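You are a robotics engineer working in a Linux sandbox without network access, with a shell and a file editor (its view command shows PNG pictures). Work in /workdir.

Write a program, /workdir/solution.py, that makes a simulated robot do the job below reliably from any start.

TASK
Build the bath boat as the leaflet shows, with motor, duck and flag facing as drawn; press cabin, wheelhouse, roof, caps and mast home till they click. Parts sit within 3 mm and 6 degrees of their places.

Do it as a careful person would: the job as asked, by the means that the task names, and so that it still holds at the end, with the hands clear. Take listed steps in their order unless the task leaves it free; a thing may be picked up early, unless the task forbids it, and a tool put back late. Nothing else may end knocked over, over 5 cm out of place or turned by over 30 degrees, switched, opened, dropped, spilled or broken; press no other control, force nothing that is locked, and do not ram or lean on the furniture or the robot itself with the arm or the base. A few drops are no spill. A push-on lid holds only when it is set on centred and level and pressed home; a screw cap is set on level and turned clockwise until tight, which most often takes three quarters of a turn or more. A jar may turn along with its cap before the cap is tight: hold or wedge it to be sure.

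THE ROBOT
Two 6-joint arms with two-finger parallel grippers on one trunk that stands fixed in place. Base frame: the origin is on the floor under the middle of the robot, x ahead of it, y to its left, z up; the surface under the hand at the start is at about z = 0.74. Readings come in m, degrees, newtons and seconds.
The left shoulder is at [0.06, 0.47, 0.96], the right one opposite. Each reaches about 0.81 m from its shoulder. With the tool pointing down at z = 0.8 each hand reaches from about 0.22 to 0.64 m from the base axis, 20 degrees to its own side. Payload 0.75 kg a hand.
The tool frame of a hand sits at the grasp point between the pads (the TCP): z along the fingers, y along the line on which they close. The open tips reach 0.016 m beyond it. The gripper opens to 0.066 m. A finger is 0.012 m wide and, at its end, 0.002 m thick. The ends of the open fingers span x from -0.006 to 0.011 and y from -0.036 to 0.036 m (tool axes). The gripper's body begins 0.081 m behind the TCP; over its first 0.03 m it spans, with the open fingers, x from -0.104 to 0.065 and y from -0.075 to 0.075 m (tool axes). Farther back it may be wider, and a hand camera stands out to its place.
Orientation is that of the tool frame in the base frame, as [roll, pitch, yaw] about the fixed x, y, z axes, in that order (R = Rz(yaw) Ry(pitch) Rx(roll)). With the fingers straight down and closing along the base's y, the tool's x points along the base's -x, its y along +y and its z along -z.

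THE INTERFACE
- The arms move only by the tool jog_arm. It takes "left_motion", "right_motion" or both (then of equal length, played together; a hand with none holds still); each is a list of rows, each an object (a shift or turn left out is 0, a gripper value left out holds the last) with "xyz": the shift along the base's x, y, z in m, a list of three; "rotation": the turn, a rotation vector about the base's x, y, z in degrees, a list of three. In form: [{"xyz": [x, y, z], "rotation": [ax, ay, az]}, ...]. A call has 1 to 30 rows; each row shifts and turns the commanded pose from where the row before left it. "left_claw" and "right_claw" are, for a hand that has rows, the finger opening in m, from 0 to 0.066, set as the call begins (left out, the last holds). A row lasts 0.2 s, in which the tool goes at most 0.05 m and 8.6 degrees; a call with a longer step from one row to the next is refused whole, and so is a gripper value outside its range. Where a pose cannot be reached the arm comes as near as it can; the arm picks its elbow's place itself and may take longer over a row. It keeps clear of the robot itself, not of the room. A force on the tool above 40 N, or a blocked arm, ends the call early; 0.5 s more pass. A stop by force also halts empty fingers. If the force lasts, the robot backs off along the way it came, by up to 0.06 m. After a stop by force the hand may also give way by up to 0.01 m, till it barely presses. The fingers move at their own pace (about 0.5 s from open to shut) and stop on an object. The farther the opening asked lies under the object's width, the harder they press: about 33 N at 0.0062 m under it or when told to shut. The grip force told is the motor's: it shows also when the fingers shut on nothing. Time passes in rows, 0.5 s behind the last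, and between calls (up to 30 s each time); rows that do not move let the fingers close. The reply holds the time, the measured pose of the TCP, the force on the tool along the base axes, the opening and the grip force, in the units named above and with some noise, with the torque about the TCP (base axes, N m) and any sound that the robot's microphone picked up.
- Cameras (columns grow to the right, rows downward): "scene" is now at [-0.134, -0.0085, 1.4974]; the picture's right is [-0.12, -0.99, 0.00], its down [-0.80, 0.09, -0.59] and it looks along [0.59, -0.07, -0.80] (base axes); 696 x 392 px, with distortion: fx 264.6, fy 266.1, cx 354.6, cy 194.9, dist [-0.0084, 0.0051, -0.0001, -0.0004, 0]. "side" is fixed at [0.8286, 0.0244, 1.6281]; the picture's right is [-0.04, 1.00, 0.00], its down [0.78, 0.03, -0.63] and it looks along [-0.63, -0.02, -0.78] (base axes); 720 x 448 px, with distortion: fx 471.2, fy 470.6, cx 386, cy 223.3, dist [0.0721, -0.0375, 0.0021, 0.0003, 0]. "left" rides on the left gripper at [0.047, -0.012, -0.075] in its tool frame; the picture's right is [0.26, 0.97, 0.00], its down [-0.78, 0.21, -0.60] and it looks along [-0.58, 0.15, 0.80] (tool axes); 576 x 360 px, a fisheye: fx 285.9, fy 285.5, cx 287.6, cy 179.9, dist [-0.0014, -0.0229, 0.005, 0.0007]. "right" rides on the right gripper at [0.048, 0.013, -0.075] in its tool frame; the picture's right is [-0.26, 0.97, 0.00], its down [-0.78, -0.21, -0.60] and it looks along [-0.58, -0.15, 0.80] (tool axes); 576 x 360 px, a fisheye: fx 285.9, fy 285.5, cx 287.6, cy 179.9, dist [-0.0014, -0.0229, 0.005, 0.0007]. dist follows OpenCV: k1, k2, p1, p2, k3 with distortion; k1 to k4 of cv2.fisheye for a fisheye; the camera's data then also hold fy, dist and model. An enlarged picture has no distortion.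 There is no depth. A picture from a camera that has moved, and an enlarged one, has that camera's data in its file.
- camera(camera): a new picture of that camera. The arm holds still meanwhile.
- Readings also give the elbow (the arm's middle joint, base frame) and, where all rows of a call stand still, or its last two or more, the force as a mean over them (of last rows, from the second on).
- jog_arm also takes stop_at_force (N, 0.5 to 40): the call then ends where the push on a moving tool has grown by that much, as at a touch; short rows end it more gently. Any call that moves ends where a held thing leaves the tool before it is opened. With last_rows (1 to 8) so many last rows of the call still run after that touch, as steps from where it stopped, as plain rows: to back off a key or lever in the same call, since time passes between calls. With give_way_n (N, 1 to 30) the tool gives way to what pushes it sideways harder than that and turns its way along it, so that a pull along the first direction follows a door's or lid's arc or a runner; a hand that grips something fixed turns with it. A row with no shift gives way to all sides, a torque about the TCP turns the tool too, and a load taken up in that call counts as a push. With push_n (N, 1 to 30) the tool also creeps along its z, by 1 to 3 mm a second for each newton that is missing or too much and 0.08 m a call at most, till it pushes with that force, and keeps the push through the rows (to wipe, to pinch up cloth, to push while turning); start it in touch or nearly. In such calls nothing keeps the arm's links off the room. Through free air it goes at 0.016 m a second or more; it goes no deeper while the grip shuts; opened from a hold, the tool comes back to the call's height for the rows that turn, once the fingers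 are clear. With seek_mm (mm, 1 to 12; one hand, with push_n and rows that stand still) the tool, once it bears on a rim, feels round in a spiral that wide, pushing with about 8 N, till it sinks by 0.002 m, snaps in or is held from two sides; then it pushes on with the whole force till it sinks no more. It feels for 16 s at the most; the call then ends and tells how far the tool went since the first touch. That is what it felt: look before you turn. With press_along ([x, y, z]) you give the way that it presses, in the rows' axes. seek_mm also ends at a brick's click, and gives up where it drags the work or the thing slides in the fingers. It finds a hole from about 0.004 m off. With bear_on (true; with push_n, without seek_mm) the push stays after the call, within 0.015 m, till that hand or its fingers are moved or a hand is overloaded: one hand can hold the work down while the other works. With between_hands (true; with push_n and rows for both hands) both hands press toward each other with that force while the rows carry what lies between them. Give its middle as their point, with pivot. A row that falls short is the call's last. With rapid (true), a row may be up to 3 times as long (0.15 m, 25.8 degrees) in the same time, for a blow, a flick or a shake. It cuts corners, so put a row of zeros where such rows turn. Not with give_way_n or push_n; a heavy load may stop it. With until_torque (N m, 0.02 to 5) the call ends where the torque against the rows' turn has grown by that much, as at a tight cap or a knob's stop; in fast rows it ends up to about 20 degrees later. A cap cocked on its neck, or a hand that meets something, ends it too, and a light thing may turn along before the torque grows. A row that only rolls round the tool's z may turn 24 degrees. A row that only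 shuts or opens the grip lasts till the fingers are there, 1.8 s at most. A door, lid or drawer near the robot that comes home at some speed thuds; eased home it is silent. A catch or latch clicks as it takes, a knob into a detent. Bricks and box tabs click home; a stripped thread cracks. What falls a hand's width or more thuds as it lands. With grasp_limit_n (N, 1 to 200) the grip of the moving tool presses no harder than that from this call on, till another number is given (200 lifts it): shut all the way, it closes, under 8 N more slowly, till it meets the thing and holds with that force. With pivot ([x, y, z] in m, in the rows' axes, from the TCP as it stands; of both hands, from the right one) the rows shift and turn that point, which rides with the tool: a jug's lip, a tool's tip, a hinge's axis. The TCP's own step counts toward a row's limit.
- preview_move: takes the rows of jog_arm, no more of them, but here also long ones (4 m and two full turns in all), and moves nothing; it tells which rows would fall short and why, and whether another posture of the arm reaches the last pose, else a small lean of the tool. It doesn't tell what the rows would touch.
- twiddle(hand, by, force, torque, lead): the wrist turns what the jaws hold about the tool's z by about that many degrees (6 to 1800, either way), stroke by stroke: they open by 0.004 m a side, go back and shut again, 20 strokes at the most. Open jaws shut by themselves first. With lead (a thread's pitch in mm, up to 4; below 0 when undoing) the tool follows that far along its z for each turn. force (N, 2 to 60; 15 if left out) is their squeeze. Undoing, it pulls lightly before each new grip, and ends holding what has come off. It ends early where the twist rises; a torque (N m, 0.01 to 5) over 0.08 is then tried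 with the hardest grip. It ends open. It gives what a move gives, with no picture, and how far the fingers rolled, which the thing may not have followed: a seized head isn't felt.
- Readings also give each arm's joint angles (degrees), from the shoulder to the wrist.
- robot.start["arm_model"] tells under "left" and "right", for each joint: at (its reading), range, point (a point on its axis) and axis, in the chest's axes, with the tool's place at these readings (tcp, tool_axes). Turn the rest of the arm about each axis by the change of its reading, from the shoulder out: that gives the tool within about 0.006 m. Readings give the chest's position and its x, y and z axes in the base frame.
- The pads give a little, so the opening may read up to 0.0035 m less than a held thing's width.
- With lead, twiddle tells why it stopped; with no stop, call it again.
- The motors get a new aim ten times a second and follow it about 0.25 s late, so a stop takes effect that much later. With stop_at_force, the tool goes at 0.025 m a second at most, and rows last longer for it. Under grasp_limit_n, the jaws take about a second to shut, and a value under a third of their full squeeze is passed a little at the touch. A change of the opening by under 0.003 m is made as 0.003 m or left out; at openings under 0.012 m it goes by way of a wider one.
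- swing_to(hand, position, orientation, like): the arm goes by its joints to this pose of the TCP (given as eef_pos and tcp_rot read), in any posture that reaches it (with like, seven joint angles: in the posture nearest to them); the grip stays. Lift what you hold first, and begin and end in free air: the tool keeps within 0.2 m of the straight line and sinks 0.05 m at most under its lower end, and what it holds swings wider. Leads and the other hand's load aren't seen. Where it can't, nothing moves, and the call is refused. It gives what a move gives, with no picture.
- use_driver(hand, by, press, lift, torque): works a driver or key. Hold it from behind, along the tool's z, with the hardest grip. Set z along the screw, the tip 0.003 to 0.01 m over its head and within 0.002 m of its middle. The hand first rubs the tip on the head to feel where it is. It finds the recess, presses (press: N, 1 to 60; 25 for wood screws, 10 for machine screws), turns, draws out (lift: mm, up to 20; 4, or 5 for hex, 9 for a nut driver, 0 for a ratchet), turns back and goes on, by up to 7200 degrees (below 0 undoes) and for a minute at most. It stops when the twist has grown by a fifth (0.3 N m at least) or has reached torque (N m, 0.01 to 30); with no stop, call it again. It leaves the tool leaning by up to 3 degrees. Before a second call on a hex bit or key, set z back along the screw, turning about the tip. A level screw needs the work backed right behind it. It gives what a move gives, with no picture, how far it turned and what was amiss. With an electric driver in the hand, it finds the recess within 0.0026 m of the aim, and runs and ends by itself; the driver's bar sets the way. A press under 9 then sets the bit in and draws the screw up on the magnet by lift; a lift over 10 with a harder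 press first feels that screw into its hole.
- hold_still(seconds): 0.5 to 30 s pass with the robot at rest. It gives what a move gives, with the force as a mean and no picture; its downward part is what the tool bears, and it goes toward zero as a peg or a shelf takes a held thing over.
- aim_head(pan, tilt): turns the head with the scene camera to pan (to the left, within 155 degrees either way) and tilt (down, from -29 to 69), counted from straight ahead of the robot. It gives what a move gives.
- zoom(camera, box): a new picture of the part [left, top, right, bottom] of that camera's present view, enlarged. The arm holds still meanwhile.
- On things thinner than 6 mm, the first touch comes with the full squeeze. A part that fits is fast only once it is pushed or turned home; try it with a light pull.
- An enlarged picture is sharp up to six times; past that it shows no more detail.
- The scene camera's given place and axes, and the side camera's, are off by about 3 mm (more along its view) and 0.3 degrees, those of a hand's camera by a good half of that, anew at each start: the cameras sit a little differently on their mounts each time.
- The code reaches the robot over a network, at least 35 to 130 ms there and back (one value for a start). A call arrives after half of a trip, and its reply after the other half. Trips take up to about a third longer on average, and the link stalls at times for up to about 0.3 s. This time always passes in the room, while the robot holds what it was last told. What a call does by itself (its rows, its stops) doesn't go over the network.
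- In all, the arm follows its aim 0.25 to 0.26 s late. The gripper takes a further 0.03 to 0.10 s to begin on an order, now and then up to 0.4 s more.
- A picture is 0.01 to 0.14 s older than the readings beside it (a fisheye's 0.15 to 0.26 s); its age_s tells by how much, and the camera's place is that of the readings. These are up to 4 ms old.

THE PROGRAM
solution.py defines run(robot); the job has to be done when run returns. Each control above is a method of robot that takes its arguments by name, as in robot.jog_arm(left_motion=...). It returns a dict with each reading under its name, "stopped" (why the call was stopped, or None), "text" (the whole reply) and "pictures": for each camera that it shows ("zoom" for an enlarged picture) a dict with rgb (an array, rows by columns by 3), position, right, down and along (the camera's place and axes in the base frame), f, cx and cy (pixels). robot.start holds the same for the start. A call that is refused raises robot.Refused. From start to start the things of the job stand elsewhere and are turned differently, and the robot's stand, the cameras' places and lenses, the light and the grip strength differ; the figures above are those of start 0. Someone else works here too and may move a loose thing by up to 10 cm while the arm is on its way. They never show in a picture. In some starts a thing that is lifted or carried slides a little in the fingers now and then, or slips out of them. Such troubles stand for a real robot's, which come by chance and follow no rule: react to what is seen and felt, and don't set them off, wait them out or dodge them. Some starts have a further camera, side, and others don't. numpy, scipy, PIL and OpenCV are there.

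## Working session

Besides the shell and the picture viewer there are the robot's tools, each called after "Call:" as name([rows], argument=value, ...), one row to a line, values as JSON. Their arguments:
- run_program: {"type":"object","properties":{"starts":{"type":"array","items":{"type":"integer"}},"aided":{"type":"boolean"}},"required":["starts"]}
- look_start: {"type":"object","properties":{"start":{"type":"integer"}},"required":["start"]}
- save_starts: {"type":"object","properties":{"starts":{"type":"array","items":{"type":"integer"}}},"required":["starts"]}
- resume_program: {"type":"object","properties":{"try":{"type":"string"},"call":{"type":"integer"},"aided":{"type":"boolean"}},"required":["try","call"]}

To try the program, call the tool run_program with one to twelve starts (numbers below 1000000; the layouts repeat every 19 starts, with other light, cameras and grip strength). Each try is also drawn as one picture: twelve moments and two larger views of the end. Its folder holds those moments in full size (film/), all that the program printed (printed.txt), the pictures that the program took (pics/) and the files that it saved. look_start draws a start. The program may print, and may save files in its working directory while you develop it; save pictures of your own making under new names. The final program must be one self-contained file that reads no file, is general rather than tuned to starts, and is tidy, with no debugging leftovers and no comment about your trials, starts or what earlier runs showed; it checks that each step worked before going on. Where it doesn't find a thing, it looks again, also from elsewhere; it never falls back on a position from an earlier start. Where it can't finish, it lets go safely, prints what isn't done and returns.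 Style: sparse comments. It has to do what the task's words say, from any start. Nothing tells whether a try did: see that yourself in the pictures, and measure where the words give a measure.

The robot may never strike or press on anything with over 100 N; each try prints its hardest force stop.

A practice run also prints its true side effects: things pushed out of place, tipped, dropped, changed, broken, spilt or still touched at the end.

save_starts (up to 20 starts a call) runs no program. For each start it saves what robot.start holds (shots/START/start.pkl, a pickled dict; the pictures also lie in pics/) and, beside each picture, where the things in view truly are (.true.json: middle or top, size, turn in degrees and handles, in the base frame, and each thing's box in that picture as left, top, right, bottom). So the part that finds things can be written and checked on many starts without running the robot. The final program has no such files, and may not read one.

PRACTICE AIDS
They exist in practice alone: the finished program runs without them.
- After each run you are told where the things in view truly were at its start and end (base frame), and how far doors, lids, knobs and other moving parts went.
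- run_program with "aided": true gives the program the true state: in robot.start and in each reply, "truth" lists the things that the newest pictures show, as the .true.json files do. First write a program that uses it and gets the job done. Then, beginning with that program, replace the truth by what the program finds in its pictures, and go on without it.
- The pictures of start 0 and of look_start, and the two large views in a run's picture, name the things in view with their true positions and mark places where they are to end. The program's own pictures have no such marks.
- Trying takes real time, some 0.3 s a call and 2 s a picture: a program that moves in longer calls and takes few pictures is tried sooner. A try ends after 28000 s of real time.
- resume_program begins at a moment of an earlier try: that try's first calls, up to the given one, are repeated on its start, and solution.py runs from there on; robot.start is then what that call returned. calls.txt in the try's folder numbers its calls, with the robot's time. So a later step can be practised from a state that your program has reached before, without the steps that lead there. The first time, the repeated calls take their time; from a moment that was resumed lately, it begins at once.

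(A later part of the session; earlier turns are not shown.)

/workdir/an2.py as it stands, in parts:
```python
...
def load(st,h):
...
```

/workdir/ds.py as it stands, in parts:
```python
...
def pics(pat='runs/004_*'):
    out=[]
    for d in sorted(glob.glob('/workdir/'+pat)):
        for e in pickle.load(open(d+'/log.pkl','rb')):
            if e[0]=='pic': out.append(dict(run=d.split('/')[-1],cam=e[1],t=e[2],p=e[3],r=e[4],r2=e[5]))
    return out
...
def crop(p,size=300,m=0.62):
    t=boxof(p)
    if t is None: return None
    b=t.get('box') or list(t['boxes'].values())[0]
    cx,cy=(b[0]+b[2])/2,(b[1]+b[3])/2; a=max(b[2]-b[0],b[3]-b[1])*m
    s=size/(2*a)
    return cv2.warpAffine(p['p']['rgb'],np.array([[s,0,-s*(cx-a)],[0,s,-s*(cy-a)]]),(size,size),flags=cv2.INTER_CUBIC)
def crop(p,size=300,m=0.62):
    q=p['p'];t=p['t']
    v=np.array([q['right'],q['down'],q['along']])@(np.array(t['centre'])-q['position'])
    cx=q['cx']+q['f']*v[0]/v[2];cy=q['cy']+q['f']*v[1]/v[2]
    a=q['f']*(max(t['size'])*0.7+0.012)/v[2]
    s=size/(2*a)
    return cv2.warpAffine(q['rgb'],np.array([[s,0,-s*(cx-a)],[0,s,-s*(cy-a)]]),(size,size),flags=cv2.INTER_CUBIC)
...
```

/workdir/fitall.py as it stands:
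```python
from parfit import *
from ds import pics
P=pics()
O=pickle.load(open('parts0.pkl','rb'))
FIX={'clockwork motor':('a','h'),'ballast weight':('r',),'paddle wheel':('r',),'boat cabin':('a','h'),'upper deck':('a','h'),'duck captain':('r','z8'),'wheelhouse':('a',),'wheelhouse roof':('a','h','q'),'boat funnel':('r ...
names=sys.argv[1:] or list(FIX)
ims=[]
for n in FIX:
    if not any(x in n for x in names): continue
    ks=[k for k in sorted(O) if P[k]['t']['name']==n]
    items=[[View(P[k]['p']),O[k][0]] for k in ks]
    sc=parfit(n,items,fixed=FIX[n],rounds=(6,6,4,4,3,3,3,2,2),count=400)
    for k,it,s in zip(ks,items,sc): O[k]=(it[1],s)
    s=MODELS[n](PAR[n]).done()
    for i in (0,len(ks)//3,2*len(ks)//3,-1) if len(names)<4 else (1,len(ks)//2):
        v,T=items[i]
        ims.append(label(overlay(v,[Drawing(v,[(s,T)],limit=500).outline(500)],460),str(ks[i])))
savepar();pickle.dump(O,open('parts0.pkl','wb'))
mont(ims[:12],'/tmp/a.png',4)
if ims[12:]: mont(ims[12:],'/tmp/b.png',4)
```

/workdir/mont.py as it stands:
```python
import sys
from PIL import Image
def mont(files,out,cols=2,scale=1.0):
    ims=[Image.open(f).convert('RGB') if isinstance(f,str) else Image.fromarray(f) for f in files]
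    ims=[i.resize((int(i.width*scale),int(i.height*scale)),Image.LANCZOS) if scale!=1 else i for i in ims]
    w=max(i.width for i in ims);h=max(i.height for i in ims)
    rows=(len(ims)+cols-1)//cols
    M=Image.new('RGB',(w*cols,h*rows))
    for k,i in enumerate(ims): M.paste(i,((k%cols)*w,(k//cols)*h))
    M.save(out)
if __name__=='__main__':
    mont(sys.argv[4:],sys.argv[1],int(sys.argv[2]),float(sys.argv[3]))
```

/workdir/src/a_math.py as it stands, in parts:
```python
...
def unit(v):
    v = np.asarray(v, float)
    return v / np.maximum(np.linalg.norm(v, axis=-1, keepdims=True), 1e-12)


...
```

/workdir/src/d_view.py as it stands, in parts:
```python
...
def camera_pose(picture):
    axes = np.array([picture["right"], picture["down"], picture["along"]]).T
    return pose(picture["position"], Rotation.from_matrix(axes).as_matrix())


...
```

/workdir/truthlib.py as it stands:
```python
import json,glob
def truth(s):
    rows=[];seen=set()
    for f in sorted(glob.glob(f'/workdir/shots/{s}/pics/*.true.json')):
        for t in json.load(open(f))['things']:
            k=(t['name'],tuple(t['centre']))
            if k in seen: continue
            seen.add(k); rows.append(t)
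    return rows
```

View /tmp/a.png

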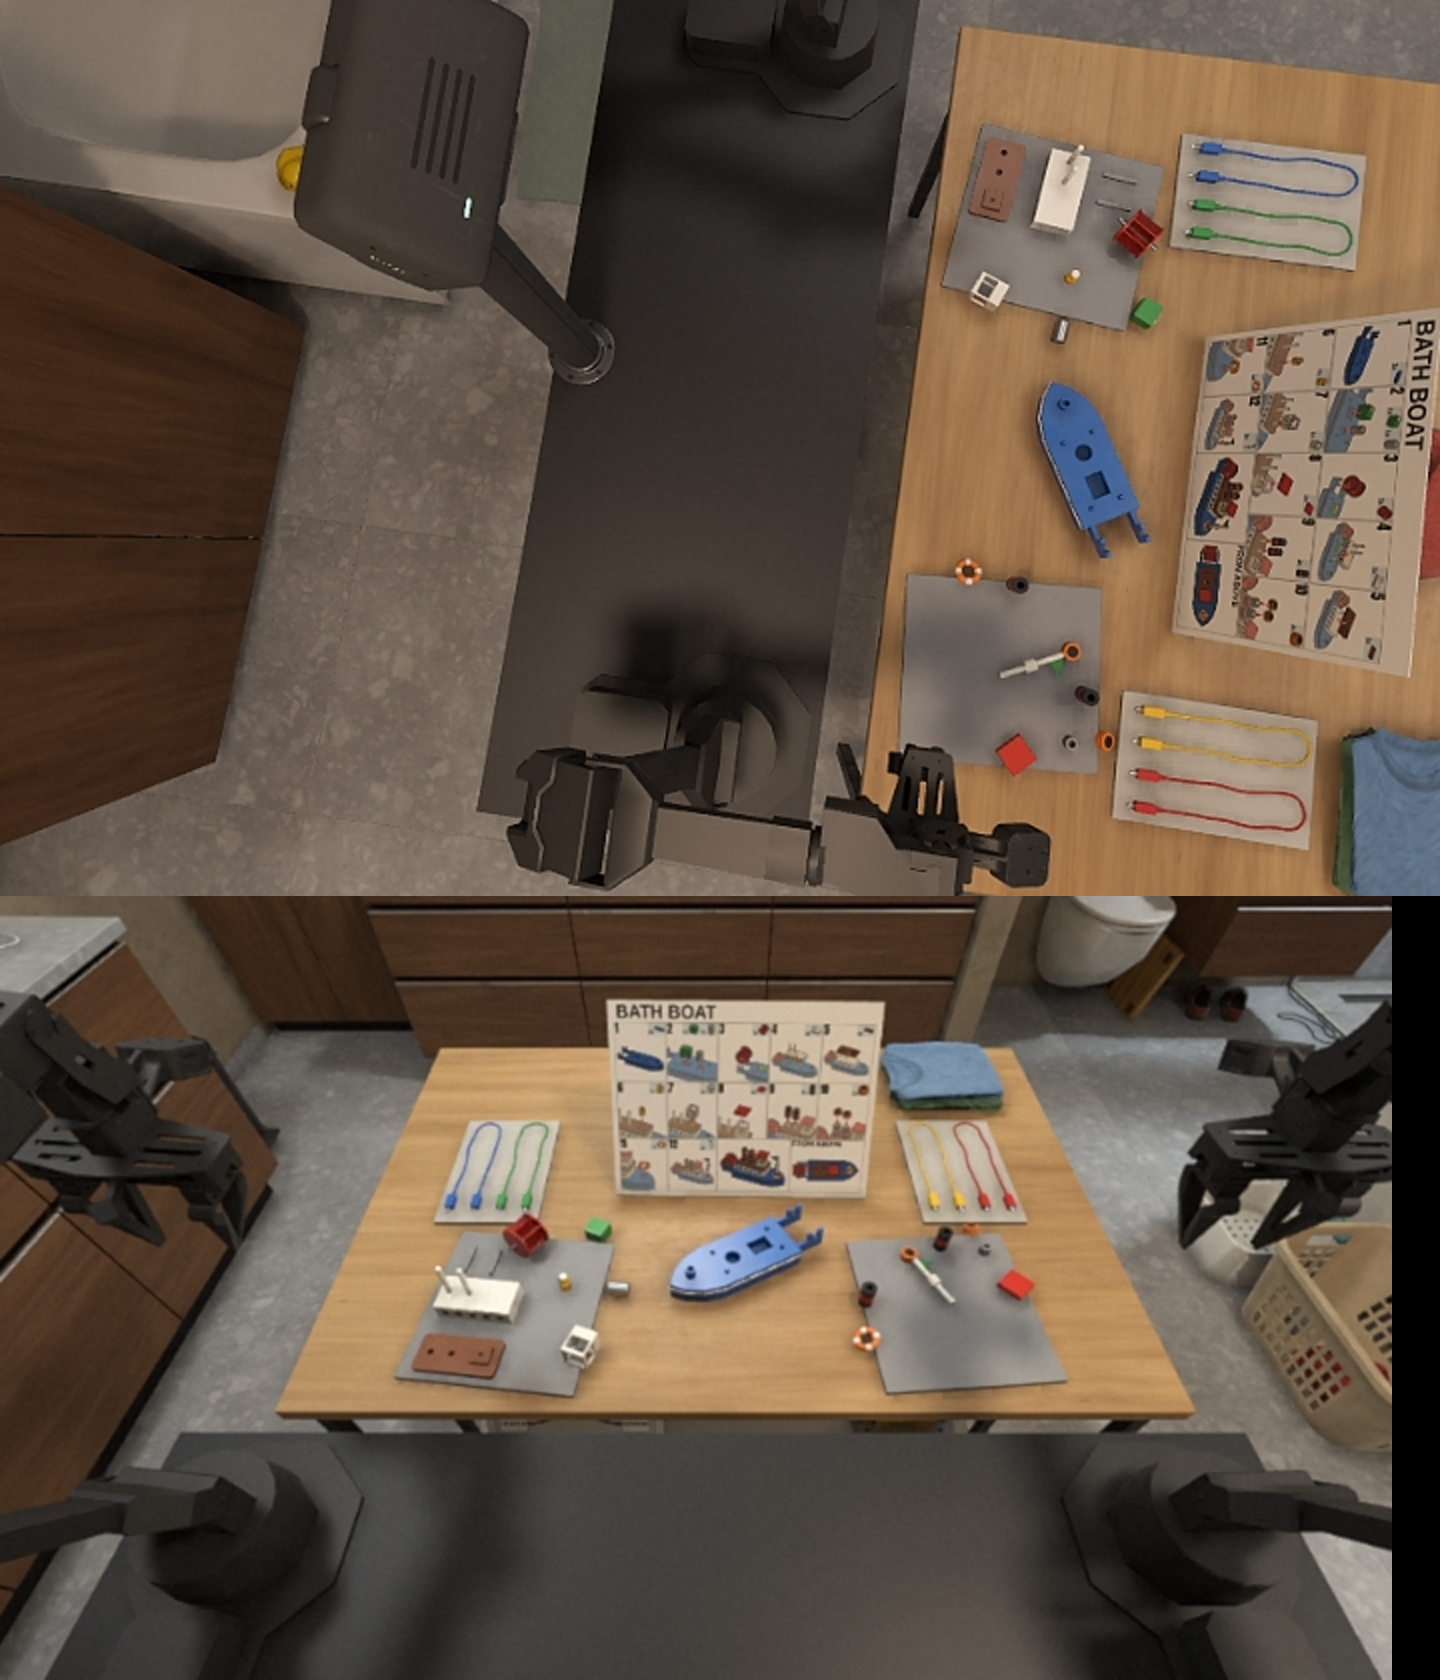

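```bash
cd /workdir; export OMP_NUM_THREADS=1 OPENBLAS_NUM_THREADS=1; cat > t.py <<'E'
from dev import *
from ds import *
from truthlib import truth
P=pics('runs/007_start1')
S=[p for p in P if p['t']=='side'][0]['p'];W=[p for p in P if p['t']=='whole'][0]['p']
def ray(p,u,v):
    K=np.array([[p['f'],0,p['cx']],[0,p['fy'],p['cy']],[0,0,1.]])
    x=cv2.undistortPoints(np.array([[[u/2,v/2]]],float),K,np.array(p['dist'],float))[0,0]
    return np.array(p['position']),unit(camera_pose(p)[:3,:3]@np.r_[x,1])
def tri(a,b):
    A=sum(np.eye(3)-np.outer(d,d) for _,d in(a,b));return np.linalg.solve(A,sum((np.eye(3)-np.outer(d,d))@o for o,d in(a,b)))*1000
for w,s in(((617,1194),(1205,337)),((866,1197),(1174,634)),((885,1003),(1410,676)),((279,1413),(962,28)),((437,1220),(1185,135)),((1024,1220),(1113,818)),((363,1497),(848,117))):
    print(tri(ray(W,w[0],w[1]-896),ray(S,*s)))
for z in(.81,.82,.83,.84):
    f=lambda r:(r[0]+r[1]*(z-r[0][2])/r[1][2])*1000
    print(z,f(ray(W,700,1433-896)),f(ray(W,1247,1433-896)),f(ray(S,865,400)),f(ray(S,917,5)),f(ray(S,478,810)))
E
python t.py; python - <<'E'
from PIL import Image
import numpy as np,sys
sys.path.insert(0,'/workdir')
from mont import mont
f=lambda n,b:np.array(Image.open(f'/workdir/runs/002_start0/pics/{n}_zoom.png').convert('RGB').crop(b).resize((750,520),Image.BICUBIC))
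mont([f('006',(0,110,300,318)),f('005',(150,150,450,358))],'/tmp/a.png',2)
E
```

```text
[647.71 157.01 747.41]
[ 649.65 -262.6   739.3 ]
[ 798.15 -262.12  998.92]
[252.91 572.01 731.74]
[588.16 445.75 747.18]
[ 592.24 -514.83  741.96]
[102.63 363.14 842.49]
0.81 [189.9   11.22 810.  ] [ 190.13 -624.73  810.  ] [180.07  -9.83 810.  ] [175.63 555.08 810.  ] [-243.03 -610.37  810.  ]
0.82 [185.24  11.06 820.  ] [ 185.46 -615.67  820.  ] [179.32 -11.44 820.  ] [174.91 549.13 820.  ] [-240.54 -607.38  820.  ]
0.83 [180.57  10.89 830.  ] [ 180.78 -606.6   830.  ] [178.57 -13.06 830.  ] [174.2  543.18 830.  ] [-238.04 -604.39  830.  ]
0.84 [175.9   10.73 840.  ] [ 176.11 -597.53  840.  ] [177.83 -14.67 840.  ] [173.49 537.23 840.  ] [-235.54 -601.39  840.  ]
```

View /tmp/a.png

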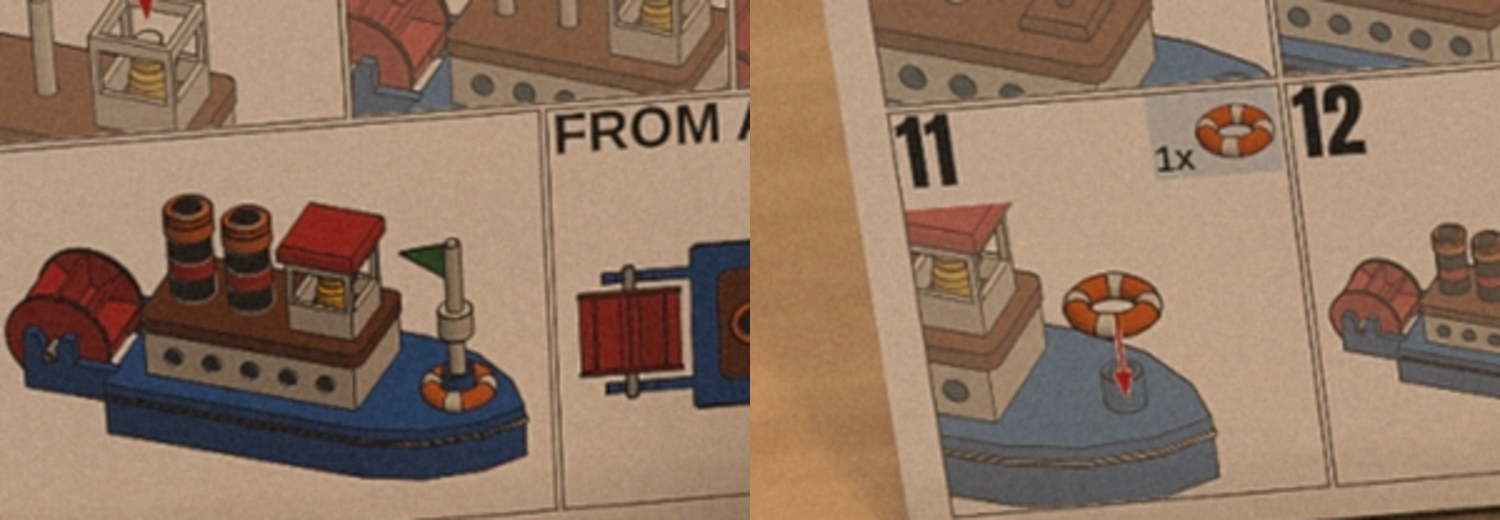

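```bash
cd /workdir; export OMP_NUM_THREADS=1 OPENBLAS_NUM_THREADS=1; sed -i "s/sc=parfit(n,items,fixed=FIX\[n\],rounds=(6,6,4,4,3,3,3,2,2),count=400)/sc=parfit(n,items,fixed=FIX[n],rounds=(8,6,6,4,4,3,3,3,2,2),count=400,colour=True)/; s/'boat funnel':('r',)/'boat funnel':('h',)/" fitall.py; python - <<'E'
import json
p=json.load(open('par.json'));p['boat funnel'].update(h=36,r=10.7,z0=12.8,z1=23.2);json.dump(p,open('par.json','w'))
E
time python fitall.py
```

```text
clockwork motor score 0.552 rms 0.301 b=11.97 c=1.47 cz=2.90 gx=-7.72 gi=4.10(±0.2) gr=6.51 gz=32.29
ballast weight score 0.638 rms 0.237 c=1.48 cz=1.50 h=30.29
paddle wheel score 0.594 rms 0.444 w=22.07 t=2.82 c=-0.01 ar=2.88 L=35.21 hr=8.13(±0.3) pr=26.06 pt=1.03
boat cabin score 0.667 rms 0.282 b=28.05 t=2.69(±0.4) pr=3.85 px0=-40.08 px1=-10.07 pz1=78.15(±0.1) pr2=2.81 pz=79.43(±0.1) wr=5.06 wd=20.02 wo=0.21 wz=13.04
upper deck score 0.533 rms 0.33 b=28.95 r=5.95(±0.2) hx0=-39.98(±0.1) hx1=-9.93(±0.1) hr=4.46 bx=30.74 bq=14.10 bz1=11.54(±0.2) bq2=12.32 bz=13.56(±0.2) pr=3.50(±0.1) pz1=20.65(±0.5) pr2=1.45(±0.3) pz=22.15(±0.5)
duck captain score 0.482 rms 0.492 hr=3.37 hr2=4.44 z1=8.50 r2=7.87 z2=12.08 r3=5.58(±0.1) z3=14.52 r4=1.39(±0.5) r5=6.88 z5=16.15 r6=7.11 z6=20.12 r7=4.12 z7=24.46 cr=5.36 bx=10.76 bw=2.74 bz0=17.22(±0.1) bz1=18.98(±0.1) er=0.84 ex=5.61 ey=3.58 ez=21.09(±0.1)
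wheelhouse score 0.521 rms 0.401 i=14.36 z1=15.94 z2=36.30 h=42.16 c=13.09
wheelhouse roof score 0.658 rms 0.306 z=6.36 cz=2.29 c=1.17
boat funnel score 0.559 rms 0.483 r=11.03 i=4.60 c=0.93 z0=12.70 z1=23.10
funnel cap score 0.673 rms 0.315 z1=7.92 z2=11.86 r2=11.00 r3=7.95
toy life ring score 0.547 rms 0.629 r=4.81
flag mast score 0.647 rms 0.301 r=3.89 c0=37.96 c1=52.05 cr=8.47 tr=2.22(±0.3) r0=3.91 tz=0.97(±0.1) f0=70.44 f1=89.97(±0.1) fx=-28.12(±0.2) fz=80.06(±0.1) ft=0.14
real	0m34.085s
user	0m33.187s
sys	0m0.695s
```

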